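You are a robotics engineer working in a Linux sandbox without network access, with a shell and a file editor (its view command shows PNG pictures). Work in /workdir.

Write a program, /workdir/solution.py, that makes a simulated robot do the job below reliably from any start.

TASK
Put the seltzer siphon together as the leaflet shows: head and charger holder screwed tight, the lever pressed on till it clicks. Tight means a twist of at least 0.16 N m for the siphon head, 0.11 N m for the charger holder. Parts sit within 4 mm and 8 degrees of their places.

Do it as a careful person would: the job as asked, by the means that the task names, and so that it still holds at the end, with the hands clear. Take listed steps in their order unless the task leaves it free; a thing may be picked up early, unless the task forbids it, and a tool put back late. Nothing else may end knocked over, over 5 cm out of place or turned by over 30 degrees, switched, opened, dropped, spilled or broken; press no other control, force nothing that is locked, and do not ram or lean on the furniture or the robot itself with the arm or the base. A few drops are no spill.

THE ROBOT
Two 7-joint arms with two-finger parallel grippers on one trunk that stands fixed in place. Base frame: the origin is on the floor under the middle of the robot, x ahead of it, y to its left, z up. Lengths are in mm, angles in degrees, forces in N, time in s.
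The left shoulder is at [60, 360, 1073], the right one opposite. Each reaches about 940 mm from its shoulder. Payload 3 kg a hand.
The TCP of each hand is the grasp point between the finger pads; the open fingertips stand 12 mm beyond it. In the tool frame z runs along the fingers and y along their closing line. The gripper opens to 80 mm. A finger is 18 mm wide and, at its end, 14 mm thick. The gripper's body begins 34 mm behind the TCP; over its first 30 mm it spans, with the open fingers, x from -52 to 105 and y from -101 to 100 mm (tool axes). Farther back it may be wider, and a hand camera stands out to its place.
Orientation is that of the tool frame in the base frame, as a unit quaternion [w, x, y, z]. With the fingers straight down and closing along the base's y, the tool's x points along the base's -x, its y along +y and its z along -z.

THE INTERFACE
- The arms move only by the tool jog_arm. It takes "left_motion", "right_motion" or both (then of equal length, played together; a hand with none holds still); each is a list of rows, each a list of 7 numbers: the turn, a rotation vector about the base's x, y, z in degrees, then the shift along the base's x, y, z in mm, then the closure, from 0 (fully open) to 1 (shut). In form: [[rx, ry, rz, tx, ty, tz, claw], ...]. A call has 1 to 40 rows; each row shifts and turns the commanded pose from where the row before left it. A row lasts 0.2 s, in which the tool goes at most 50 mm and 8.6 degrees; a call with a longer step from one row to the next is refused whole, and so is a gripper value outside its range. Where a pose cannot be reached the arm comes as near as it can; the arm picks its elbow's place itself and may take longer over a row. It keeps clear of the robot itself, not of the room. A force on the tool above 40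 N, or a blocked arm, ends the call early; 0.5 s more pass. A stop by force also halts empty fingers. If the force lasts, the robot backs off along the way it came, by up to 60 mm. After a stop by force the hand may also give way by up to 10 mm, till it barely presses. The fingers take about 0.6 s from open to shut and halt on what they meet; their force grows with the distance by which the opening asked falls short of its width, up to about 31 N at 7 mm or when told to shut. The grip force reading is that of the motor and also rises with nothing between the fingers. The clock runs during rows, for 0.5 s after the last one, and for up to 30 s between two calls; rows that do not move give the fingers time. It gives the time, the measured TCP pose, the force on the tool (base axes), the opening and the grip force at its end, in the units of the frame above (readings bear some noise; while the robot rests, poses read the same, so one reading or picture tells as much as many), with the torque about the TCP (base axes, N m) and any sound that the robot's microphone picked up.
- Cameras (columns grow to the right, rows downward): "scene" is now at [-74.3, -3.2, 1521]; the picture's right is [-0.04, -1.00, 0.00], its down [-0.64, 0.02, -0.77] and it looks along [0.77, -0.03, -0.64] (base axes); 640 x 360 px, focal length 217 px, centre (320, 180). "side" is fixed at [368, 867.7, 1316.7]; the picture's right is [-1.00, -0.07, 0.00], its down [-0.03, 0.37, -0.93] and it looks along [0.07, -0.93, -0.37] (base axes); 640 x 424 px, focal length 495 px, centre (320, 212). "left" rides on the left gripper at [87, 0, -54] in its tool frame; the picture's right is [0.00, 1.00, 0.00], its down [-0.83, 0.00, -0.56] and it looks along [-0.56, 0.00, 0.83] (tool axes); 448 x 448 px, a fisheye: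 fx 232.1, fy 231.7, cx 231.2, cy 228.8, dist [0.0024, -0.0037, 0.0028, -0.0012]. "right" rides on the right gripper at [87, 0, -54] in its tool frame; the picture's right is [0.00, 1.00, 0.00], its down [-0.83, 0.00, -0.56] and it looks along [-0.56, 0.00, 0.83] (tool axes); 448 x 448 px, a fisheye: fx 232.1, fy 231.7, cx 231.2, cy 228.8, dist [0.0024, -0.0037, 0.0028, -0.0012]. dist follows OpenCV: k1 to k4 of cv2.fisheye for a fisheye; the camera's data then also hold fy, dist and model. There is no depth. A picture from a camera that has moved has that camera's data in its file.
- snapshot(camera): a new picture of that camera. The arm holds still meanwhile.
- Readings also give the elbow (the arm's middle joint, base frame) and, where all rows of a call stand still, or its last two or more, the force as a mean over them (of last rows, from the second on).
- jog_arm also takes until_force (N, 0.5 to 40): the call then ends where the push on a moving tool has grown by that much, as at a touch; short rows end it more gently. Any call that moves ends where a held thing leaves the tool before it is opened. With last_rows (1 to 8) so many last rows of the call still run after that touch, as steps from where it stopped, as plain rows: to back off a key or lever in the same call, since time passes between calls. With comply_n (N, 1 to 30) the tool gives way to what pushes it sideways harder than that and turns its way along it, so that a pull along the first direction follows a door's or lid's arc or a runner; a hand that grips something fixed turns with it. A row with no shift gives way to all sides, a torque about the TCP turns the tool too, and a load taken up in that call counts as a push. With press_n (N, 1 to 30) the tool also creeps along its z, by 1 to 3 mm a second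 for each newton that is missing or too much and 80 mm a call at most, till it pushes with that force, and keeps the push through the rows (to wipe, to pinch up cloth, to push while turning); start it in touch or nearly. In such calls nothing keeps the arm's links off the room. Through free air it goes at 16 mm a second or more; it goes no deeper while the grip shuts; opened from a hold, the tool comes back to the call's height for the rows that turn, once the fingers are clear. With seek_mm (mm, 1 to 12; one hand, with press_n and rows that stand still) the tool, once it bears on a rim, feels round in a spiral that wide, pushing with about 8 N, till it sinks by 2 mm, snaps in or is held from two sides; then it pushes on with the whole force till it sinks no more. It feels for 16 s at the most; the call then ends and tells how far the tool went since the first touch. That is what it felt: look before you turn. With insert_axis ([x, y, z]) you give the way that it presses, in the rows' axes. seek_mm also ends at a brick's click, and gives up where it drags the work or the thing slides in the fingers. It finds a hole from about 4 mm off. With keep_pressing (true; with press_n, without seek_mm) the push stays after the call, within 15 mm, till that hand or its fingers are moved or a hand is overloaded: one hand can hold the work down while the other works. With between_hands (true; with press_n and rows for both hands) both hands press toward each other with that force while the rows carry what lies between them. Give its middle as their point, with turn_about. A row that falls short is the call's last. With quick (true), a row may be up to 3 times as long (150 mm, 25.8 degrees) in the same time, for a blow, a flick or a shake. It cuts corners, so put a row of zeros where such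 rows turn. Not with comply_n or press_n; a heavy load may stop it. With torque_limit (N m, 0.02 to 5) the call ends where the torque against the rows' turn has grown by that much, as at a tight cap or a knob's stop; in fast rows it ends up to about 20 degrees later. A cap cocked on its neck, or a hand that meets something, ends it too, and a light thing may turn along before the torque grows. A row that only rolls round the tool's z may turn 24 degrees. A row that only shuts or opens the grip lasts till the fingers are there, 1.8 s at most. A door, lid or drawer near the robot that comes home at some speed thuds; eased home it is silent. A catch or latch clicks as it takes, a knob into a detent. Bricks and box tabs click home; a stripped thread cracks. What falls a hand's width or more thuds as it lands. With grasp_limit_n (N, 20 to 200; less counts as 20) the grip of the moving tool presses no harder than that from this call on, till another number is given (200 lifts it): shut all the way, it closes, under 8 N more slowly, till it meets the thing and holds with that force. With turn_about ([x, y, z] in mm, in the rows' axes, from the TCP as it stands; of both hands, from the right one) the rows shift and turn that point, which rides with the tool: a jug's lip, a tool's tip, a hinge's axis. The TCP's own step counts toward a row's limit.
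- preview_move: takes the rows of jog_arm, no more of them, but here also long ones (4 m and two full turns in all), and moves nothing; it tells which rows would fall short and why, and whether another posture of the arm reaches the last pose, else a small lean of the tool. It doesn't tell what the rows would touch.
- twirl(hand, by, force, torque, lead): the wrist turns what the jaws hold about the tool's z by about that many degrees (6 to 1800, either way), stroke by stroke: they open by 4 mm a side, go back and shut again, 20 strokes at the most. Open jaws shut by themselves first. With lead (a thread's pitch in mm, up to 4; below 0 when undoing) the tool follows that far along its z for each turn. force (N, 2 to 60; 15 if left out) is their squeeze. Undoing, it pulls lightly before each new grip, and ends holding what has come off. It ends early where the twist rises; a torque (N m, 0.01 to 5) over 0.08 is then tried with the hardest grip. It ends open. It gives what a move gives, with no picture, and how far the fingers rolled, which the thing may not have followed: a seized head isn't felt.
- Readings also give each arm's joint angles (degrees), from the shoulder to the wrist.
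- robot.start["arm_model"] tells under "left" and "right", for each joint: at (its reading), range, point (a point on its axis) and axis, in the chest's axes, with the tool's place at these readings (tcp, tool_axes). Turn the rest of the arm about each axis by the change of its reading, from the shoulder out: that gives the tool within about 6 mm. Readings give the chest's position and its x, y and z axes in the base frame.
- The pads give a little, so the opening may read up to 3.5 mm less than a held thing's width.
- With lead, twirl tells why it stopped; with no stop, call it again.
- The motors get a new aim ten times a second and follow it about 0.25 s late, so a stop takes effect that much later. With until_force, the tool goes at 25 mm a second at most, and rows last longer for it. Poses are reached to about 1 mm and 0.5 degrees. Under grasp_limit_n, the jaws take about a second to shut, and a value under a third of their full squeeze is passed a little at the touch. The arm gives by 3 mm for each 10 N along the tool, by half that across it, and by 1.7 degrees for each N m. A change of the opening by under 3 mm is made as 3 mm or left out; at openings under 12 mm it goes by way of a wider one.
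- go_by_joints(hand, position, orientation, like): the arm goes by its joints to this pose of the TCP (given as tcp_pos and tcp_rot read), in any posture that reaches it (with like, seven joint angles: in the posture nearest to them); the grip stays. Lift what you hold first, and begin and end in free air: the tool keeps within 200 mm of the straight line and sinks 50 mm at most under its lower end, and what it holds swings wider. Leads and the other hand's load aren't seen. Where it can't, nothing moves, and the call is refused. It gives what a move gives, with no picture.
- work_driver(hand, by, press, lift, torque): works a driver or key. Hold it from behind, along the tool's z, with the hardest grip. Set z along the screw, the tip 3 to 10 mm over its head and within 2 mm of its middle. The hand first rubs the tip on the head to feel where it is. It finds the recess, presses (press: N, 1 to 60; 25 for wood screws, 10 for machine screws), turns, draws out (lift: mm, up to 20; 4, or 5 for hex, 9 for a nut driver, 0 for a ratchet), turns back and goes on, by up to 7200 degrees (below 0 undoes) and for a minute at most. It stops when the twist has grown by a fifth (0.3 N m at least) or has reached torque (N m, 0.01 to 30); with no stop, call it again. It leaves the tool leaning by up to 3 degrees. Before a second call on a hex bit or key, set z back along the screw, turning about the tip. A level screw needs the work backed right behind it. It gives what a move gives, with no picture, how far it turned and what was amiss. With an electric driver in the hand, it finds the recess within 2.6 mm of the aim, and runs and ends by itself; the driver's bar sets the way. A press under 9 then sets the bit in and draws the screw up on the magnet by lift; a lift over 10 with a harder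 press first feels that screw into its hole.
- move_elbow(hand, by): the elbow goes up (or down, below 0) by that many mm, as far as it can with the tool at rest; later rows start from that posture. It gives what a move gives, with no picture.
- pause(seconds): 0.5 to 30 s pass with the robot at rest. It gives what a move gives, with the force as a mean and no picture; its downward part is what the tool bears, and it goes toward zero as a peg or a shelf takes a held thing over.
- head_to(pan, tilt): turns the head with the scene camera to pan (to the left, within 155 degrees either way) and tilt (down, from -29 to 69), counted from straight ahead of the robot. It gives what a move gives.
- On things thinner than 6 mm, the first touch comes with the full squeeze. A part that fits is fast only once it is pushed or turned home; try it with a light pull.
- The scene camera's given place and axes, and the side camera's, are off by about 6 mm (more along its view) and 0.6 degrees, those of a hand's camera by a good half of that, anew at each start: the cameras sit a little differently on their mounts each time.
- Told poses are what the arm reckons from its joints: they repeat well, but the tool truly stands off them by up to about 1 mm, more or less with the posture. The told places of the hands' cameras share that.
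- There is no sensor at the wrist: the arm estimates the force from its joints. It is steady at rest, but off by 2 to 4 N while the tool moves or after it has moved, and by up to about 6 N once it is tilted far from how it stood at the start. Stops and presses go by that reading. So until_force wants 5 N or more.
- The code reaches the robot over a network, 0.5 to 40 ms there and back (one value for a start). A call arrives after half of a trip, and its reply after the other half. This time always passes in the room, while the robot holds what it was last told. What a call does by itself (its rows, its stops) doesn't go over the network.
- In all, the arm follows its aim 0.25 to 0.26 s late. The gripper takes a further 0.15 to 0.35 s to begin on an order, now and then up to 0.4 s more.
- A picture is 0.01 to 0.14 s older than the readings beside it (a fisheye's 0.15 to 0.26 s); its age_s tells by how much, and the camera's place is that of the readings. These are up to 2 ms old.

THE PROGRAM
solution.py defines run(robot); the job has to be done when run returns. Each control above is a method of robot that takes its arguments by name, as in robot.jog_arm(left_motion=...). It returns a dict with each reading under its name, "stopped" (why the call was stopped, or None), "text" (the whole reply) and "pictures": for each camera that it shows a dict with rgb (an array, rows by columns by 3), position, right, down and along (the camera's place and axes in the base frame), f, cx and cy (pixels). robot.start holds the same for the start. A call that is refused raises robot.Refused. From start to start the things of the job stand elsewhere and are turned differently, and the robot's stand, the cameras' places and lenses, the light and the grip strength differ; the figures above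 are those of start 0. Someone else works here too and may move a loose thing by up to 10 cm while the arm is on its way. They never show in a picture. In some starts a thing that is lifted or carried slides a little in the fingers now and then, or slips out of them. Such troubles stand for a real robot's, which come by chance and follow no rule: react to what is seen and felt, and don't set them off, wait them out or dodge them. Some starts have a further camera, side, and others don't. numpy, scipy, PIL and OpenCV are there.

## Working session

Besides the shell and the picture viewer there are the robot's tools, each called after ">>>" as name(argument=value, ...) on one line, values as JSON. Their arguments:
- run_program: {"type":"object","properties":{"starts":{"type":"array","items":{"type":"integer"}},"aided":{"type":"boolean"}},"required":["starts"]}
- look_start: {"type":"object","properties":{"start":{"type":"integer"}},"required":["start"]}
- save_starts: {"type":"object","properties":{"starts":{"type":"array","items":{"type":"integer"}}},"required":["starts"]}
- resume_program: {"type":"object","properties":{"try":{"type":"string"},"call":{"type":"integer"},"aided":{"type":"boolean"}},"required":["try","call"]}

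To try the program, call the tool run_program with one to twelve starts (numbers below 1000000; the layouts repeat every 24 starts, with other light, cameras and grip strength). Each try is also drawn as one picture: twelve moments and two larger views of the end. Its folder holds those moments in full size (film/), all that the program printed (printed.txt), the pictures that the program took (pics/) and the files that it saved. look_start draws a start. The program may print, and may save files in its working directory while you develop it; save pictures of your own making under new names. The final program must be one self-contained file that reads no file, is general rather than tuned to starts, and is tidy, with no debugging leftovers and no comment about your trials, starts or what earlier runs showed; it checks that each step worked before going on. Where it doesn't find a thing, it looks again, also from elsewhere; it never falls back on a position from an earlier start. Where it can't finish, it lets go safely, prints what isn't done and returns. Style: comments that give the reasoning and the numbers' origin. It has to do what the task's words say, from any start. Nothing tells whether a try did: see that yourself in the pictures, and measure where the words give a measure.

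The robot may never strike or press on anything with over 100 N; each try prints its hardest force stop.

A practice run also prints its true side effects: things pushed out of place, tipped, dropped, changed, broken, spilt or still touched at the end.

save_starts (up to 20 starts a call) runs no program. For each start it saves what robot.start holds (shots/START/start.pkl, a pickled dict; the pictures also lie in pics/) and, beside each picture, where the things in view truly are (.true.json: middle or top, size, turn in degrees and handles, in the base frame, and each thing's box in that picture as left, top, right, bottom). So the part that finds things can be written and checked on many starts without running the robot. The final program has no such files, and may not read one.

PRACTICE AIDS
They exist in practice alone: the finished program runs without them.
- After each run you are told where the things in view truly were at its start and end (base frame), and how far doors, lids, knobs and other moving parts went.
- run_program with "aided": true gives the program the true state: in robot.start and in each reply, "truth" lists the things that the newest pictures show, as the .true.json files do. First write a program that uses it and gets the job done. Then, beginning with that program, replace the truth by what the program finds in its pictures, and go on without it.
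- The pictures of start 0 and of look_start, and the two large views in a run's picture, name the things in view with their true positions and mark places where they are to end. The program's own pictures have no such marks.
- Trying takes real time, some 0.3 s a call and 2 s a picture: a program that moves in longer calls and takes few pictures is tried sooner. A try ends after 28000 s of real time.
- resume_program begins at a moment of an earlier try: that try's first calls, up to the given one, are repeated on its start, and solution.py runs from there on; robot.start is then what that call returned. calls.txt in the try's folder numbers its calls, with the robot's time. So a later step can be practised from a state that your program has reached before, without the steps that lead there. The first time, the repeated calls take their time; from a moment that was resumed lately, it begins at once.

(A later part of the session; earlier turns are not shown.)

```bash
cd /workdir && cat src/c_vision.py
```

```text
# ---------------------------------------------------------------------------- pictures

# Brightness, red against green and yellow against blue, from R, G and B.
TONES = np.array([[0.3, 0.59, 0.11], [1, -1, 0], [0.5, 0.5, -1]], np.float32)
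# The way in which each stuff differs from what is usually around it, in those tones.
CONTRAST = np.array([[0, 0, 0], [-1, 0, 0], [1, 0, 0], [-0.2, -0.3, -0.9], [0, 1, 0.2],
                     [0, 0.3, 1], [0.2, 0.3, 1]], np.float32)


def ramp(value, low, high):
    return np.clip((value - low) / (high - low), 0, 1)


def likeness(tones, stuff):
    """How much colours (with the bench at brightness 1 and neutral) look like a stuff, 0 to 1."""
    light = tones[..., 0]
    red, yellow = tones[..., 1] / (light + 0.15), tones[..., 2] / (light + 0.15)
    plain = ramp(np.hypot(red, yellow), 0.4, 0.22)
    if stuff == BLUE:
        return ramp(-yellow, 0.25, 0.5)
    if stuff == RED:
        return ramp(red - 0.6 * np.maximum(yellow, 0), 0.15, 0.35)
    if stuff in (BRASS, WOOD):
        return ramp(yellow, 0.15, 0.35) * ramp(red - yellow, 0.1, -0.05)
    if stuff == BLACK:
        return ramp(light, 0.9, 0.65) * plain
    return ramp(light, 0.8, 1.15) * plain if stuff == WHITE else plain


def read_at(image, pixels, outside=0.0):
    flat = pixels.reshape(-1, 2).astype(np.float32)
    padded = np.resize(flat, (len(flat) // 1024 + 1, 1024, 2))  # remap takes no long rows
    values = cv2.remap(image, padded, None, cv2.INTER_LINEAR, borderValue=outside)
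    return values.reshape(-1, *image.shape[2:])[:len(flat)].reshape(
        pixels.shape[:-1] + image.shape[2:])


def camera_pose(data):
    pose = shift(*data["position"])
    pose[:3, :3] = Rotation.from_matrix(
        np.c_[data["right"], data["down"], data["along"]]).as_matrix()
    return pose


class Picture:
    """A hand camera's picture, with the poses that both tools had when it was taken."""

    def __init__(self, data, hand, mount, tools, openings):
        self.data, self.hand, self.mount, self.tools = data, hand, mount, tools
        self.fingers = {name: [Body(FINGER, turn(z=way) @ shift(x=openings[name] / 2), name)
                               for way in (90, -90)] for name in HANDS}
        self.grippers = [body for name in HANDS
                         for body in self.fingers[name] + [Body(PALM, np.eye(4), name)]]
        rgb = np.asarray(data["rgb"], np.float32)
        # The bench is grey and fills most of its plane: it gives exposure and white balance.
        bench = np.mgrid[560:920:12, -600:500:12, TABLE:TABLE + 1].reshape(3, -1).T
        bench = bench[self.shows(bench, self.grippers)]
        grey = read_at(rgb, self.project(bench)) if len(bench) > 100 else rgb[100:350, 100:350]
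        self.tones = rgb / np.maximum(np.median(grey.reshape(-1, 3), 0), 8) @ TONES.T
        self.slopes = {}

    @property
    def camera(self):
        return self.tools[self.hand].pose @ self.mount.pose

    def pose_of(self, body):
        return body.pose if body.hand is None else self.tools[body.hand].pose @ body.pose

    def project(self, points):
        data, local = self.data, carried(inverse(self.camera), points)
        off = np.hypot(local[..., 0], local[..., 1]) + 1e-9
        angle = np.arctan2(off, local[..., 2])
        bent = angle * np.polyval([*data["dist"][::-1], 1], np.minimum(angle, 1.3) ** 2)
        return (local[..., :2] * (bent / off)[..., None] * (data["f"], data["fy"])
                + (data["cx"], data["cy"]))

    def shows(self, points, bodies=()):
        """Which points lie inside the picture and are not hidden by one of the bodies."""
        pixels = self.project(points)
        rows, columns = self.data["rgb"].shape[:2]
        seen = ((pixels > 4) & (pixels < (columns - 5, rows - 5))).all(1)
        # The fisheye's image circle ends 1.1 rad off its axis.
        seen &= length(pixels - (self.data["cx"], self.data["cy"])) < 1.06 * self.data["f"]
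        for body in bodies:
            undo = inverse(self.pose_of(body))
            seen[seen] = ~body.shape.hides(carried(undo, points[seen]),
                                           carried(undo, self.camera[:3, 3]))
        return seen

    def clear(self, bodies=()):
        """An image that is 1 where the camera looks past the grippers and these bodies."""
        image = np.zeros(self.tones.shape[:2], np.float32)
        cv2.circle(image, (round(self.data["cx"]), round(self.data["cy"])),
                   round(1.06 * self.data["f"]), 1, -1)
        for body in [*self.grippers, *bodies]:
            for solid in body.shape.solids:
                points = carried(self.pose_of(body), solid.samples[::7, 0])
                pixels = self.project(points)[unit(points - self.camera[:3, 3])
                                              @ self.camera[:3, 2] > 0.1]
                if len(pixels):
                    cv2.fillConvexPoly(image, cv2.convexHull(pixels.astype(np.int32)), 0)
        return cv2.erode(image, np.ones((7, 7)))

    def slope(self, blur):
        if blur not in self.slopes:
            soft = cv2.GaussianBlur(self.tones, (0, 0), blur)
            gain = 1.25 * math.hypot(blur, 1.0)  # so that a step gives about its own height
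            self.slopes[blur] = [cv2.Sobel(soft, -1, 1 - way, way, ksize=1) * gain for way in (0, 1)]
        return self.slopes[blur]


class Outline:
    """The edges of a body that a picture should show."""

    def __init__(self, picture, body, others=(), most=400):
        self.picture, self.body = picture, body
        shape, pose = body.shape, picture.pose_of(body)
        sight = unit(carried(inverse(pose), picture.camera[:3, 3]) - shape.points)
        facing = np.einsum("nkj,nj->nk", shape.samples[:, 2:], sight)
        border = (facing[:, 0] * facing[:, 1] < 0) & ~shape.in_bore
        self.blockers = [*picture.grippers, body, *(other for other in others if other is not body)]
        self.face = np.flatnonzero((facing.min(1) > 0.45) & ~shape.sharp)
        chosen = np.flatnonzero(border | (shape.sharp & (facing.max(1) > 0)))[:most]
        chosen = chosen[picture.shows(carried(pose, shape.points[chosen]), self.blockers)]
        self.points = carried(pose, shape.points[chosen])
        self.pixels = picture.project(self.points)
        # flow[n, j] is how far sample n moves in the picture for 1 mm along base axis j.
        self.flow = (picture.project(self.points[:, None] + 0.1 * np.eye(3))
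                     - self.pixels[:, None]) * 10
        tangent, one, two = np.einsum("nkj,njp->knp", shape.samples[chosen, 1:] @ pose[:3, :3].T,
                                      self.flow)
        self.normal = unit(tangent[:, ::-1] * (1, -1))
        self.normal *= np.where((self.normal * (one + two)).sum(1) < 0, -1, 1)[:, None]
        self.border, self.stuff = border[chosen], shape.stuff[chosen]
        # Samples closer together than 2 px share their evidence; creases are less sure.
        self.weight = np.minimum(length(tangent) * 1.2, 1) * np.where(self.border, 1, 0.6)

    def strength(self, pixels, blur):
        """How well the picture shows each sample's edge at pixels[..., n, :]."""
        across = sum(read_at(slope, pixels) * self.normal[:, way, None].astype(np.float32)
                     for way, slope in enumerate(self.picture.slope(blur)))
        any_step = length(across * np.float32([1, 0.7, 0.7]))
        right_step = np.maximum(-(across * CONTRAST[self.stuff]).sum(-1), 0)
        return np.where(self.border & (self.stuff != GREY),
                        np.minimum(any_step, 2 * right_step + 0.15 * any_step), any_step)

    def edges(self, reach):
        """The offsets (px, outward) and clearness (0 to 1) of the edges near each sample."""
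        offsets = np.arange(-reach - 0.5, reach + 0.6, 0.5)
        profile = self.strength(self.pixels + offsets[:, None, None] * self.normal, 0.7)
        before, peak, after = profile[:-2], profile[1:-1], profile[2:]
        is_peak = (peak > before) & (peak >= after)
        nudge = 0.25 * (after - before) / np.maximum(2 * peak - before - after, 1e-6)
        clearness = is_peak * peak ** 2 / (peak ** 2 + 0.1 ** 2 + (0.35 * peak.max(0)) ** 2)
        return offsets[1:-1, None] + nudge * is_peak, clearness

    def colours(self):
        """The likeness of the body's visible faces to their stuffs, and those stuffs."""
        face = self.face[:150]
        points = carried(self.picture.pose_of(self.body), self.body.shape.points[face])
        seen = self.picture.shows(points, self.blockers)
        tones = read_at(self.picture.tones, self.picture.project(points[seen]))
        stuff = self.body.shape.stuff[face][seen]
        return np.choose(stuff, [likeness(tones, each) for each in range(7)]), stuff


class Play:
    """A way in which bodies may be off together: spreads along and about a pivot's axes."""

    def __init__(self, bodies, spread, pivot=None):
        self.bodies, self.spread = bodies, np.array(spread, float)
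        self.pivot = Body(None, shift(*bodies[0].pose[:3, 3]) if pivot is None else pivot,
                          bodies[0].hand)
        self.first = [body.pose for body in bodies]

    def set(self, amounts):
        step = amounts * self.spread
        move = self.pivot.pose @ shift(*step[:3]) @ turn(*step[3:]) @ inverse(self.pivot.pose)
        for body, first in zip(self.bodies, self.first):
            body.pose = move @ first

    def flow(self, outline):
        """How far each sample moves in its picture for one spread of each of the six ways."""
        picture, body = outline.picture, outline.body
        sign = (int(body in self.bodies or picture.tools.get(body.hand) in self.bodies)
                - int(picture.mount in self.bodies or picture.tools[picture.hand] in self.bodies))
        pivot = picture.pose_of(self.pivot)
        axes, arms = pivot[:3, :3].T, outline.points - pivot[:3, 3]
        moves = np.concatenate([np.broadcast_to(axes, (len(arms), 3, 3)),
                                np.radians(np.cross(axes, arms[:, None]))], 1)
        return sign * moves @ outline.flow * self.spread[:, None]


def fit(pictures, bodies, plays, others=(), reaches=(6, 3, 2)):
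    """Moves things within their plays till the bodies' outlines lie on the pictures' edges.

    Each sample is drawn to the clear edges within reach (px), ever more to the nearest one.
    """
    amounts = np.zeros(6 * len(plays))
    for reach in reaches:
        outlines = [Outline(picture, body, [*bodies, *others])
                    for picture in pictures for body in bodies]
        outlines += [Outline(picture, finger) for picture in pictures
                     for finger in picture.fingers[picture.hand]
                     if any(picture.mount in play.bodies for play in plays)]
        outlines = [outline for outline in outlines if len(outline.points)]
        if not outlines:
            return
        rates = np.vstack([np.hstack([np.einsum("nkp,np->nk", play.flow(outline), outline.normal)
                                      for play in plays]) for outline in outlines])
        offsets, clearness = np.concatenate([outline.edges(reach) for outline in outlines], -1)
        weight = np.concatenate([outline.weight for outline in outlines])
        step = np.zeros_like(amounts)
        for width in np.geomspace(reach / 2, max(reach / 5, 0.6), 12):
            share = clearness * np.exp(-0.5 * ((offsets - rates @ step) / width) ** 2)
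            total = share.sum(0) + 1e-9
            pull = rates.T * (weight * total / (total + 0.25))
            step = np.linalg.solve(pull @ rates + np.eye(len(step)),
                                   pull @ ((share * offsets).sum(0) / total) - amounts)
        amounts += step
        for play, own in zip(plays, amounts.reshape(-1, 6)):
            play.set(own)


def agreement(pictures, body, others=()):
    """How well the pictures bear out the body's outline and its colours, from 0 to 1.

    The outline has to show on all sides: one long edge of something else is not enough.
    """
    found, due, likes, stuffs = np.zeros(6), np.zeros(6), [], []
    for picture in pictures:
        outline = Outline(picture, body, others)
        if len(outline.points):
            offsets, clearness = outline.edges(2)
            hit = (ramp(clearness, 0.15, 0.7) * ramp(abs(offsets), 1.8, 0.6)).max(0)
            weight = outline.weight * np.where(outline.border, 1, 0.2)
            outward = np.einsum("njp,np->jn", outline.flow, outline.normal)
            sector = np.floor(np.arctan2(outward[1], outward[0]) * 3 / np.pi).astype(int) % 6
            found += np.bincount(sector, weight * hit, 6)
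            due += np.bincount(sector, weight, 6)
        like, stuff = outline.colours()
        likes, stuffs = np.r_[likes, like], np.r_[stuffs, stuff]
    if due.sum() < 8:
        return 0.0
    edges = np.average(np.sqrt(found / (due + 1e-9)), weights=np.sqrt(due)) ** 2
    shares = [likes[stuffs == each].mean() for each in set(stuffs) if (stuffs == each).sum() > 5]
    return edges * ramp(min(shares, default=0.0), 0.05, 0.5)


FOUND, SURE = 0.42, 0.78


# Evenly strewn points in a six-sided box (steps of square roots of primes never line up).
STREWN = (np.arange(4000)[:, None] * np.sqrt([2, 3, 5, 7, 11, 13]) + 0.5) % 1 * 2 - 1


def search(pictures, bodies, play, others=(), count=400):
    """Sets the play to the best of many tries within its spreads, and returns its score.

    This gets within reach of fit(). bodies(picture) lists what is looked for in a picture.
    """
    tries = STREWN[:count]
    scores, due = np.zeros(count), 5.0
    for picture in pictures:
        for body in bodies(picture):
            outline = Outline(picture, body, others, most=90)
            if len(outline.points):
                pixels = outline.pixels + np.tensordot(tries, play.flow(outline), (1, 1))
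                strength = outline.strength(pixels, 1.5)
                weight = outline.weight * np.where(outline.border, 1, 0.5)
                scores += strength / (strength + 0.25) @ weight
                due += weight.sum()
    play.set(tries[scores.argmax()])
    return scores.max() / due
```

```bash
cd /workdir && cat src/d_find.py
```

```text
# ---------------------------------------------------------------------------- finding things

STEP = 4.0
BENCH_X, BENCH_Y = np.arange(450, 1040, STEP), np.arange(-760, 560, STEP)


def bench_plane(height):
    return np.stack(np.broadcast_arrays(BENCH_X[:, None], BENCH_Y, height), -1)


def resting(name, *turns):
    """The poses in which a part, turned in these ways, rests on the bench at the origin."""
    return [shift(z=TABLE - carried(way, SHAPES[name].points)[:, 2].min()) @ way for way in turns]


# What gives each thing away: its stuff, and the middle and radius of the patch made of it.
SIGNS = {"bottle": (BLUE, (0, 0, 80), 31), "rack": (WOOD, (0, 0, 30), 40),
         "seal": (RED, (0, 0, 3), 15), "head": (BRASS, (0, SOCKET, 36), 11),
         "holder": (BLACK, (0, 0, 28), 18), "charger": (BRASS, (0, 0, 42), 9),
         "lever": (BLACK, (-18, 0, 6), 12), "sleeve": (WHITE, (0, 0, 40), 14),
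         "tube": (GREY, (0, 0, 162), 12)}
UPRIGHT, LYING = np.eye(4), turn(y=90)
SEAL_ON_PEG = shift(z=20)
IN_RACK = {"tube": [shift(z=6)], "sleeve": [shift(-55, 0, 20), shift(55, 0, 20)]}
RESTS = {name: resting(name, UPRIGHT) for name in SIGNS}
RESTS["holder"] = resting("holder", LYING, UPRIGHT)
RESTS["seal"] = [shift(z=TABLE) @ SEAL_ON_PEG]


def laid_on_plane(pictures, images, height):
    """The pictures' images on a level plane: NaN where it is out of sight or seen too flatly."""
    plane = bench_plane(height)
    return np.array([np.where(unit(picture.camera[:3, 3] - plane)[..., 2] > 0.42,
                              read_at(image, picture.project(plane), np.nan), np.nan)
                     for picture, image in zip(pictures, images)])


def patches(picture, stuff, others):
    """An image of where the stuff may be: NaN where known things are in the way."""
    like = likeness(picture.tones, stuff)
    if stuff in (BLACK, WHITE):
        # These count where they stand out from what is around, which shadows don't.
        light = cv2.GaussianBlur(picture.tones[..., 0], (0, 0), 1) + 0.02
        around = cv2.morphologyEx(light, cv2.MORPH_CLOSE if stuff == BLACK else cv2.MORPH_OPEN,
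                                  cv2.getStructuringElement(cv2.MORPH_ELLIPSE, (35, 35)))
        like = like * ramp(abs(np.log(light / around)), 0.2, 0.45)
    return np.where(picture.clear(others) > 0, like, np.nan).astype(np.float32)


def suspects(pictures, images, height, radius):
    """Points at this height where the images agree on a patch of about this radius, best first."""
    layers = laid_on_plane(pictures, images, height)
    like = (np.nansum(layers, 0) / (np.isfinite(layers).sum(0) + 0.5)) ** 2
    size = radius / STEP
    patch = ndimage.gaussian_filter(like, 0.6 * size) - ndimage.gaussian_filter(like, 2 * size)
    peaks = (patch == ndimage.maximum_filter(patch, int(2 * size) + 3)) & (patch > 0.03)
    for cell in map(tuple, np.argwhere(peaks)[np.argsort(-patch[peaks])]):
        blobs = ndimage.label(patch > 0.5 * patch[cell])[0]
        if np.ptp(np.argwhere(blobs == blobs[cell]), axis=0).max() < 7 * size:  # not a long rim
            yield bench_plane(height)[cell]


def best_views(pictures, body, others, count):
    """The pictures that show the body largest and least hidden."""
    def merit(picture):
        points = carried(picture.pose_of(body), body.shape.points[:30])
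        seen = picture.shows(points, [*picture.grippers, *others]).mean()
        return seen ** 2 / length(points[0] - picture.camera[:3, 3])

    merits = [merit(picture) for picture in pictures]
    return [pictures[n] for n in np.argsort(merits)[::-1][:count] if merits[n] > 0.3 * max(merits)]


def is_round(name, pose):
    """Whether turning the part about the vertical changes nothing."""
    return name not in ("head", "lever", "rack") and abs(pose[2, 2]) > 0.95


def guesses(name, pictures, others, rests):
    """Rough poses for a part: each suspect patch with the turn that suits the edges best."""
    stuff, sign, radius = SIGNS[name]
    images = [patches(picture, stuff, others) for picture in pictures]
    places = [[point for point in suspects(pictures, images, carried(rest, sign)[2], radius)
               if not any(other.covers(point) for other in others)] for rest in rests]
    for rank, (rest, points) in itertools.product(range(6), zip(rests, places)):
        for point in points[rank:rank + 1]:
            pivot, tries = shift(*point), []
            centred = shift(*-carried(rest, sign)) @ rest
            views = best_views(pictures, Body(SHAPES[name], pivot @ centred), others, 2)
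            slack = 0.3 * np.ptp(carried(rest, SHAPES[name].points)[:, 0]) + 3
            for yaw in [0] if is_round(name, rest) else range(0, 360, 20):
                body = Body(SHAPES[name], pivot @ turn(z=yaw) @ centred)
                play = Play([body], [slack, 8, 0, 0, 0, 11], pivot @ turn(z=yaw))
                tries.append((search(views, lambda _, body=body: [body], play, count=int(30 * slack)),
                              body.pose))
            # The ends of a long part look much alike, so the runners-up get their chance.
            yield [pose for _, pose in sorted(tries, key=lambda each: -each[0])[:4]]


def settled(name, pose, pictures, others, slack=3.0):
    """The part fitted to the pictures near a pose, and how well they bear it out (0 to 1)."""
    body = Body(SHAPES[name], pose)
    views = best_views(pictures, body, others, 4)
    spread = np.array([1, 1, 0, 0, 0, 0 if is_round(name, pose) else 1.5])
    search(views, lambda _: [body], Play([body], slack * spread, shift(*body.middle)), others)
    fit(views, [body], [Play([body], 2 * spread, shift(*body.middle))], others, (3, 2))
    return body, agreement(views, body, others)


def find(name, pictures, others, rests):
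    """The part, if the pictures show it anywhere on the bench."""
    best, most = None, FOUND
    for poses in guesses(name, pictures, others, rests):
        for pose in poses:
            body, score = settled(name, pose, pictures, others)
            if score > most:
                best, most = body, score
        if most > SURE:
            break
    return best


def front_edge(pictures):
    """The x at which the bench begins: the strongest line across its plane, near the robot."""
    layers = laid_on_plane(pictures, [picture.tones[..., 0] for picture in pictures], TABLE)
    steps = np.clip(layers[:, 2:] - layers[:, :-2], -0.2, 0.2)[:, BENCH_X[1:-1] < 680]
    lines = np.nansum(steps, (0, 2)) / (np.isfinite(steps).sum((0, 2)) + 200)
    return BENCH_X[1 + abs(lines).argmax()]


def strangers(pictures, known, edge):
    """Points that fill whatever else stands on the bench, and some of the air around it.

    A point is taken where nearly all pictures show an edge or a colour, as bare bench doesn't.
    """
    images = []
    for picture in pictures:
        busy = length(np.concatenate(picture.slope(0.7), -1)) > 0.16
        busy |= likeness(cv2.GaussianBlur(picture.tones, (0, 0), 1), GREY) < 0.7
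        busy = cv2.dilate(busy.astype(np.float32), np.ones((3, 3)))
        images.append(np.where(picture.clear(known) > 0, busy, np.float32(np.nan)))
    heights, taken = TABLE + np.arange(4, 100, 6), []
    for height in heights:
        layers = laid_on_plane(pictures, images, height)
        taken.append(np.nansum(layers, 0) > np.maximum(0.9 * np.isfinite(layers).sum(0), 1.5))
    lumps = ndimage.label(np.array(taken) & (BENCH_X[:, None] > edge + 30), np.ones((3, 3, 3)))[0]
    real = (lumps > 0) & (np.bincount(lumps.ravel()) > 40)[lumps]  # smaller lumps are chance
    points = np.array([bench_plane(height) for height in heights])[real]
    return np.unique(np.round(points / 8), axis=0) * 8
```

```bash
cd /workdir && cat src/e_arm.py; cat dev/build.py dev/vt.py dev/t8.py dev/par.sh
```

```text
# ---------------------------------------------------------------------------- arms

def spots_of(poses, hand):
    """Tool poses as x, y, z, yaw and two swings. Ways are straight lines in these numbers.

    The last joint spans 328 degrees. The yaw is counted from the middle of that span, which
    turns with the arm, so that no way leads across the gap.
    """
    poses = np.reshape(poses, (-1, 4, 4))
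    turned = Rotation.from_matrix((poses @ turn(y=180))[:, :3, :3])
    _, _, z, w = turned.as_quat().T
    reach = poses[:, :3, 3] - SHOULDERS[hand]
    middle = np.degrees(np.arctan2(reach[:, 1], reach[:, 0])) - 45 * SIDE[hand]
    yaw = middle + wrapped(np.degrees(2 * np.arctan2(z, w)) - middle)
    swing = (Rotation.from_rotvec(-yaw[:, None] * UP, True) * turned).as_rotvec(True)
    return np.c_[poses[:, :3, 3], yaw, swing[:, :2]]


def poses_at(spots):
    flat = np.reshape(spots, (-1, 6))
    poses = np.tile(np.eye(4), (len(flat), 1, 1))
    poses[:, :3, 3] = flat[:, :3]
    poses[:, :3, :3] = (Rotation.from_rotvec(flat[:, 3:4] * UP, True)
                        * Rotation.from_rotvec(flat[:, [4, 5, 3]] * (1, 1, 0), True)).as_matrix()
    return (poses @ turn(y=180)).reshape(*np.shape(spots)[:-1], 4, 4)


def way_through(spots, step=40.0, swing=7.5):
    """The tool's pose after each row of a move through the spots, at step mm a row."""
    rows = []
    for first, second in zip(spots, spots[1:]):
        change = second - first
        count = max(length(change[:3]) / step, length(change[3:]) / swing, 1)
        rows += list(np.linspace(first, second, math.ceil(count) + 1)[1:])
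    return poses_at(np.array(rows))


def hand_balls(opening):
    """Balls (x, y, z, radius in the tool frame) that fill fingers, gripper, camera and wrist."""
    fingers = [(x, side * (opening / 2 + y), z, radius) for side in (1, -1)
               for x, y, z, radius in ((3, 7, 5, 7), (-3, 7, 5, 7), (0, 9, -4, 8.5),
                                       (0, 14, -14, 8.5), (0, 17, -25, 10))]
    body = [(0, y, z, 22.5) for y in range(-80, 81, 16) for z in (-55, -80)]
    rest = [(-39, 0, -61, 19), (90, 0, -66, 23), (55, 0, -75, 12), (0, 0, -100, 40),
            (0, 0, -140, 48), (0, 0, -190, 52), (0, 0, -240, 52), (-50, 50, -130, 27),
            (-50, -50, -130, 27)]
    return np.array(fingers + body + rest, float)


def placed_balls(poses, balls):
    centres = np.einsum("...ij,bj->...bi", poses[..., :3, :3], balls[:, :3])
    centres += poses[..., None, :3, 3]
    return np.concatenate([centres, np.broadcast_to(balls[:, 3:], centres[..., :1].shape)], -1)


class Arm:
    """Plays moves through on the arm's model, many at a time."""

    def __init__(self, hand, model, chest):
        self.hand, self.zero = hand, np.array(model["at"], float)
        self.limits = np.array(model["range"], float)
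        self.limits[3, 0] = 36  # the elbow is straight at 27 degrees
        self.points = carried(chest, model["point"])
        self.axes = unit(np.array(model["axis"]) @ chest[:3, :3].T)
        self.tool = shift(*model["tcp"])
        self.tool[:3, :3] = np.transpose(model["tool_axes"])
        self.tool = chest @ self.tool
        self.twists = np.zeros((7, 4, 4))
        self.twists[:, :3, :3] = np.cross(np.eye(3), self.axes[:, None])
        self.twists[:, :3, 3] = np.cross(self.points, self.axes)
        # The forearm runs back from the wrist, which is wider along its own hinge.
        self.forearm = np.array([
            [*(self.points[4] - back * self.axes[4] + aside * self.axes[5]), radius]
            for back, aside, radius in [(back, 0, 58) for back in range(0, 400, 55)]
            + [(back, aside, 42) for back in (0, 55, 110, 165) for aside in (-75, 75)]])
        self.home = tool_pose((500, 400 * SIDE[hand], 1090))
        self.home_joints = self.reach(self.home[None], self.zero, self.tool)[0][0]

    def links(self, joints):
        angles = np.radians(joints - self.zero)[..., None, None]
        steps = (np.eye(4) + np.sin(angles) * self.twists
                 + (1 - np.cos(angles)) * (self.twists @ self.twists))
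        return np.stack(list(itertools.accumulate(np.moveaxis(steps, -3, 0), np.matmul)), -3)

    def follow(self, joints, ways):
        """The joints along ways[row, n], and the strain on each way (inf: it can't be gone).

        The robot takes the smallest joint motion that does a row, and so does this.
        """
        joints = np.tile(joints, (ways.shape[1], 1))
        track, lost = [], np.zeros(len(joints), bool)
        for row, goals in enumerate([*ways, ways[-1], ways[-1], ways[-1]]):
            links = self.links(joints)
            tools = links[:, 6] @ self.tool
            axes = np.einsum("nkij,kj->nki", links[..., :3, :3], self.axes)
            pivots = np.einsum("nkij,kj->nki", links[..., :3, :3], self.points) + links[..., :3, 3]
            rates = np.concatenate([np.cross(axes, tools[:, None, :3, 3] - pivots) / 300, axes], 2)
            miss = np.c_[(goals - tools)[:, :3, 3] / 300, np.radians(turn_between(tools, goals))]
            solved = np.linalg.solve(rates.transpose(0, 2, 1) @ rates + 1e-3 * np.eye(6),
                                     miss[..., None])
            joints = joints + np.degrees(rates @ solved)[..., 0]
            lost |= length(miss) > (0.01 if row > len(ways) + 1 else 0.6)
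            track.append(joints)
        track = np.array(track)
        leeway = np.minimum(track - self.limits[:, 0], self.limits[:, 1] - track).min(0)
        strain = (np.maximum(25 - leeway, 0) ** 2).sum(1) / 200
        return track, np.where(lost | (leeway.min(1) < 3), np.inf, strain)

    def reach(self, goals, joints=None, tool=None):
        """The joints at each of the goals and the strain, coming straight from home."""
        first = spots_of(self.home if tool is None else tool, self.hand)
        ways = poses_at(np.linspace(first, spots_of(goals, self.hand), 16)[1:])
        track, strain = self.follow(self.home_joints if joints is None else joints, ways)
        return track[-1], strain

    def balls(self, joints, tools, opening):
        return np.concatenate([placed_balls(tools, hand_balls(opening)),
                               placed_balls(self.links(joints)[..., 4, :, :], self.forearm)], -2)


def gaps(balls, points):
    """The least room between each set of balls[n, :] and the points, up to 40 mm."""
    room = np.full(balls.shape[:-1], 40.0)
    if len(points):
        reach = balls[..., 3:] + 40
        near = ((balls[..., :3] > points.min(0) - reach)
                & (balls[..., :3] < points.max(0) + reach)).all(-1)
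        distance = KDTree(points).query(balls[near][:, :3], distance_upper_bound=100)[0]
        room[near] = np.minimum(distance - balls[near][:, 3], 40)
    return room.min(-1)


def crowding(room):
    """The cost of passing this close: none from 25 mm on, forbidden under 4 mm."""
    return np.where(room < 4, np.inf, (np.maximum(25 - room, 0) / 10) ** 2)


def cloud(bodies):
    return np.vstack([np.empty((0, 3))]
                     + [carried(body.pose, body.shape.points[:900]) for body in bodies])


class Rig:
    """The robot, what it knows of the bench, and moves that keep clear of all that."""

    def __init__(self, robot):
        self.robot, self.now = robot, robot.start
        chest = shift(*self.now["chest position"])
        chest[:3, :3] = np.transpose(self.now["chest axes"])
        self.arms = {hand: Arm(hand, self.now["arm_model"][hand], chest) for hand in HANDS}
        self.closure = {hand: 0.0 for hand in HANDS}
        self.told_mounts = {hand: inverse(self.pose(hand)) @ camera_pose(self.now["pictures"][hand])
                            for hand in HANDS}
        self.mounts = {hand: Body(None, self.told_mounts[hand], hand) for hand in HANDS}
        self.things, self.strangers = {}, np.empty((0, 3))

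    def pose(self, hand):
        pose = shift(*self.now[hand + "_tcp_pos"])
        pose[:3, :3] = Rotation.from_quat(np.roll(self.now[hand + "_tcp_rot"], -1)).as_matrix()
        return pose

    def joints(self, hand):
        return np.array(self.now[hand + "_joint angles"], float)

    def opening(self, hand):
        return self.now[hand + "_opening"]

    def held(self, hand):
        return next((body for body in self.things.values() if body.hand == hand), None)

    def standing(self, *apart):
        return [body for body in self.things.values() if body.hand is None and body not in apart]

    def look(self, *hands):
        """A picture from each of these hands. They share the bodies that stand for the tools."""
        tools = {hand: Body(None, self.pose(hand)) for hand in HANDS}
        shots = {hand: self.robot.snapshot(camera=hand)["pictures"][hand] for hand in hands}
        for hand in hands:  # a camera's pose is told with more digits than the tool's
            tools[hand].pose = camera_pose(shots[hand]) @ inverse(self.told_mounts[hand])
        openings = {hand: self.opening(hand) for hand in HANDS}
        return [Picture(shots[hand], hand, self.mounts[hand], tools, openings) for hand in hands]

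    def jog(self, hand, way, rest=0, **options):
        """Goes through the poses, one a row, then rests for some rows. Returns why it stopped."""
        poses = np.array([self.pose(hand), *way])
        rows = np.zeros((len(way) + rest, 7))
        if len(way):
            rows[:len(way), :6] = np.c_[turn_between(poses[:-1], poses[1:]),
                                        np.diff(poses[:, :3, 3], axis=0)]
        rows[:, 6] = self.closure[hand]
        for first in range(0, len(rows), 40):
            self.now = self.robot.jog_arm(**{hand + "_motion": rows[first:first + 40].tolist()},
                                          **options)
            if self.now["stopped"]:
                break
        return self.now["stopped"]

    def slide(self, hand, goal, step=15.0, swing=7.5, **options):
        """Straight to the goal. 15 mm a row keeps a chance knock under about 50 N."""
        way = way_through(spots_of([self.pose(hand), goal], hand), step, swing)
        return self.jog(hand, way, **options)

    def rise(self, hand, by, step=15.0, **options):
        return self.slide(hand, shift(z=by) @ self.pose(hand), step, **options)

    def grip(self, hand, opening):
        self.closure[hand] = 1 - min(opening, 80) / 80
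        self.jog(hand, [], rest=3)

    def cost(self, hand, joints, tools, opening, aim=(), load=None):
        """How crowded the arm is in each of these states. It may come 8 mm closer to its aim."""
        balls = self.arms[hand].balls(joints, tools, opening)
        room = (balls[..., 2] - balls[..., 3]).min(-1) - TABLE
        cost = np.where(room < 1, np.inf, 0.0) + crowding(gaps(balls, cloud(aim)) * 2 + 8) / 2
        cost += crowding((balls[:, 10:, 2] - balls[:, 10:, 3]).min(-1) - TABLE) / 2
        if load is not None:
            points = carried(load.pose, load.shape.points[:120])
            balls = np.hstack([balls, placed_balls(tools, np.c_[points, np.zeros(len(points))])])
        cost += crowding(gaps(balls, cloud(self.standing(*aim))))
        # Strange things are known only roughly and taken too large, so they forbid nothing.
        cost += (np.clip(20 - gaps(balls, self.strangers), 0, 40) / 12) ** 2
        other = OTHER[hand]
        theirs = self.arms[other].balls(self.joints(other), self.pose(other), self.opening(other))
        apart = cdist(balls[..., :3].reshape(-1, 3), theirs[:, :3]) - theirs[:, 3]
        return cost + crowding((apart.min(1).reshape(balls.shape[:2]) - balls[..., 3]).min(1) - 15)

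    def rate(self, hand, tools, opening, aim=(), back=(0, 0, 0)):
        """The cost of having the tool at each of these poses, and drawn back from there."""
        total = np.zeros(len(tools))
        for share in (0, 1) if np.any(back) else (0,):
            alive = np.flatnonzero(np.isfinite(total))
            poses = np.array(tools)
            poses[:, :3, 3] += share * np.asarray(back)
            if len(alive):
                joints, cost = self.arms[hand].reach(poses[alive])
                fine = np.isfinite(cost)
                if fine.any():
                    cost[fine] += self.cost(hand, joints[fine], poses[alive][fine], opening, aim)
                total[alive] = np.maximum(total[alive], cost)
        return total

    def ways(self, hand, goal):
        """Ways to the goal: straight, round a side or over the top; the shortest first."""
        first, last = spots_of([self.pose(hand), goal], hand)
        aside = np.r_[unit(np.cross(last[:3] - first[:3], UP)), 0, 0, 0]
        routes = [[first, last]] + [[first, (first + last) / 2 + by * aside, last]
                                    for by in (-140, -70, 70, 140)]
        for lift, inward, swing in itertools.product(range(0, 330, 45), (0, 0.12), (1, 0.4)):
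            corners = np.array([first, last]) * [1, 1, 1, 1, swing, swing]
            corners[:, :3] += inward * (SHOULDERS[hand] - corners[:, :3])
            corners[:, 2] = max(first[2], last[2]) + lift
            if corners[0, 2] < 1220 or not lift:
                routes.append([first, *corners, last])
        return sorted((way_through(route) for route in routes), key=len)

    def travel(self, hand, goal, aim=(), rest=0):
        """To the goal through free air."""
        arm, best, least = self.arms[hand], None, np.inf
        for way in self.ways(hand, goal):
            if len(way) / 12 > least:
                break
            fine = way_through(spots_of([self.pose(hand), *way], hand), 21, 5)
            track, strain = arm.follow(self.joints(hand), fine[:, None])
            cost = strain[0] + len(way) / 12
            if cost < least:
                crowded = self.cost(hand, track[:len(fine), 0], fine,
                                    max(self.opening(hand), 80 * (1 - self.closure[hand])),
                                    aim, self.held(hand))
                cost += crowded.max() - min(max(crowded[0], crowded[-1]), 9)
            if cost < least:
                best, least = way, cost
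        if best is None:
            raise Trouble(f"no free way for the {hand} hand")
        stopped = self.jog(hand, best, rest)
        if stopped or length(self.pose(hand)[:3, 3] - goal[:3, 3]) > 6:
            raise Trouble(f"the {hand} hand didn't arrive: {stopped or 'it fell short'}")

    def park(self, hand):
        arm = self.arms[hand]
        if abs(self.pose(hand) - arm.home).max() > 5:
            self.travel(hand, arm.home)
        # The elbow wanders from move to move, and the plans start from the home posture.
        if abs(self.joints(hand) - arm.home_joints).max() > 20 and not self.held(hand):
            self.now = self.robot.go_by_joints(
                hand=hand, position=arm.home[:3, 3].tolist(), orientation=[0, 0, 1, 0],
                like=arm.home_joints.tolist())

import glob,sys
def source(dev=None):
    s=''.join(open(f).read() for f in sorted(glob.glob('/workdir/src/*.py')))
    return s.rstrip()+'\n'+(open(dev).read() if dev else '')
if __name__=='__main__':
    open('/workdir/solution.py','w').write(source(sys.argv[1] if len(sys.argv)>1 else None))
# test helpers: load the sources, stored pictures and truth
import sys,glob,pickle,time; sys.path.insert(0,'/workdir/dev')
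for _f in sorted(glob.glob('/workdir/src/*.py')): exec(compile(open(_f).read(),_f,'exec'))
from geo import hcat,vcat
from truth import truth
np.set_printoptions(precision=2,suppress=True,linewidth=170)
def rpose(r,h):
    q=r[h+'_tcp_rot']; T=shift(*r[h+'_tcp_pos']); T[:3,:3]=Rotation.from_quat([*q[1:],q[0]]).as_matrix(); return T
def cpose(p):
    T=shift(*p['position']); T[:3,:3]=Rotation.from_matrix(np.c_[p['right'],p['down'],p['along']]).as_matrix(); return T
def loadpics(files):
    told={};mounts={};out=[]
    for f in files:
        d=pickle.load(open(f,'rb')); r=d['read']; p=d['pic']
        if p.get('model')!='fisheye': continue
        C=cpose(p); h=min(HANDS,key=lambda h:length(carried(rpose(r,h),[87,0,-54])-C[:3,3]))
        if h not in told: told[h]=inverse(rpose(r,h))@C; mounts[h]=Body(None,told[h].copy(),h)
        tools={k:Body(None,rpose(r,k)) for k in HANDS}; tools[h].pose=C@inverse(told[h])
        P=Picture(p,h,mounts[h],tools,{k:r[k+'_opening'] or -1.8 for k in HANDS}); P.truth=d['truth']; P.file=f; out.append(P)
    return out,mounts,told
NAMES={'siphon body':'bottle','neck sleeve':'sleeve','red seal':'seal','riser tube':'tube','siphon head':'head','siphon lever':'lever','soda charger':'charger','charger holder':'holder'}
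def true_bodies(things):
    B={}
    if isinstance(things,dict): things=things['things']
    for t in things:
        k=NAMES.get(t['name'])
        if not k: continue
        T=shift(*t['centre'])@turn(z=t['yaw'])
        if t['tilt']>45: T=T@turn(y=90)
        T=T@shift(z=-t['size'][2]/2)
        if k=='head': T=T@shift(-19,-14)
        if k=='lever': T=T@shift(21.5)
        if t['tilt']<2: T[2,3]=t['foot_top_z'][0]
        B[k]=Body(SHAPES[k],T)
    if 'tube' in B and B['tube'].pose[2,3]<740 and 'sleeve' in B and B['sleeve'].pose[2,3]<760:
        p=B['tube'].pose[:3,3]; B['rack']=Body(SHAPES['rack'],shift(p[0],p[1],TABLE)@turn(z=heading(B['tube'].pose[:3,0])))
    if 'seal' in B and B['seal'].pose[2,3]<760: B['peg']=Body(SHAPES['peg'],shift(*B['seal'].pose[:2,3],TABLE))
    return B
def draw(P,bodies,others=(),size=300,pad=1.25,centre=None,half=None,gam=.65,dots=True,text=''):
    O=[Outline(P,b,[*bodies,*others]) for b in bodies]
    px=np.vstack([o.pixels for o in O])
    if centre is None:
        if not len(px): return np.zeros((size,size,3),np.uint8)
        centre=(px.min(0)+px.max(0))/2; half=max(12,(px.max(0)-px.min(0)).max()/2*pad)
    S=size/(2*half); M=np.array([[-S,0,size/2+S*centre[0]],[0,-S,size/2+S*centre[1]]])
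    im=cv2.warpAffine(np.ascontiguousarray(P.data['rgb'][:,:,::-1]),M,(size,size),flags=cv2.INTER_CUBIC)
    im=(255*(im/255.)**gam).astype(np.uint8)
    if dots:
        for o in O:
            for u,b in zip(o.pixels@M[:,:2].T+M[:,2],o.border):
                cv2.circle(im,tuple(np.round(u*16).astype(int)),10,(0,255,0) if b else (255,0,255),-1,cv2.LINE_AA,4)
    cv2.putText(im,text,(2,12),0,.42,(0,255,255))
    return im
def grid(ims,cols,out='/workdir/dev/v.png'):
    cv2.imwrite(out,vcat([hcat(ims[i:i+cols]) for i in range(0,len(ims),cols)]))
def six(T): return np.r_[T[:3,3],turn_between(np.eye(4),T)]
from vt import *
import collections
def calibrate(pics,mounts):
    for h in mounts:
        own=[p for p in pics if p.hand==h]
        search(own,lambda p:p.fingers[h],Play([mounts[h]],[10,10,8,0,0,0],mounts[h].pose),count=2000)
        fit(own,[],[Play([mounts[h]],[3,3,3,.1,.1,.1])])
if __name__=='__main__':
  G=collections.defaultdict(list); W=collections.defaultdict(list); RK=collections.defaultdict(list); FL=[]
  for d in sorted(glob.glob('/workdir/runs/023*'))[int(sys.argv[1])::2]:
    s=int(d[-2:]); t=time.time()
    pics,mounts,told=loadpics(sorted(glob.glob(d+'/s0*.pkl'))); calibrate(pics,mounts)
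    B=true_bodies(truth(s%24)); others=[]
    B2=true_bodies(truth(s%24)); use=[B2[k] for k in('bottle','seal','rack')]
    fit(pics,use,[Play([m],[3,3,3,.4,.4,.4]) for m in mounts.values()]+[Play([b],[3,3,.1,0,0,2]) for b in use]+[Play([p.tools[p.hand] for p in g],[.5,.5,.5,.05,.05,.05]) for g in (pics[:3],pics[3:4],pics[4:7],pics[7:])],B2.values())
    for k in ('bottle','rack','seal','head','holder','charger','lever'):
        good=0;bad=0;rk=None;flip=0
        for i,poses in enumerate(guesses(k,pics,others,RESTS[k])):
            for pose in poses:
                b,sc=settled(k,pose,pics,others)
                near=length(b.middle-B[k].middle)<6
                ok=near and (is_round(k,b.pose) and is_round(k,B[k].pose) or length(turn_between(b.pose,B[k].pose))<8 or k=='rack' and length(turn_between(b.pose,B[k].pose))>172)
                if ok and sc>good: gb=b
                if ok: good=max(good,sc); rk=i if rk is None else rk
                elif length(b.middle-B[k].middle)<30: flip=max(flip,sc)
                elif sc>bad: bad=sc; wh=b.middle
        if bad>.55: print('[',k,wh.round(),']',end='')
        if k=='holder' and good<.82: FL+=[draw(P,[gb],others,size=220,text=str(s)) for P in best_views(pics,gb,others,4)]
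        G[k].append(good); W[k].append(bad); RK[k].append((rk,round(float(flip),2)))
        others+=[B[k]]+([B['peg']] if k=='seal' else [])
    print(s,round(time.time()-t),end='; ',flush=True)
  print()
  for k in G: print(k,np.array(G[k]),np.array(W[k]),RK[k])
  if FL: grid(FL,8,'/tmp/f%s.png'%sys.argv[1])
#!/bin/bash
cd /workdir/dev; export OMP_NUM_THREADS=1 OPENBLAS_NUM_THREADS=1
python3 $1 0 ${@:2} > /tmp/a.txt 2>&1 & python3 $1 1 ${@:2} > /tmp/b.txt 2>&1; wait; cat /tmp/a.txt /tmp/b.txt
```

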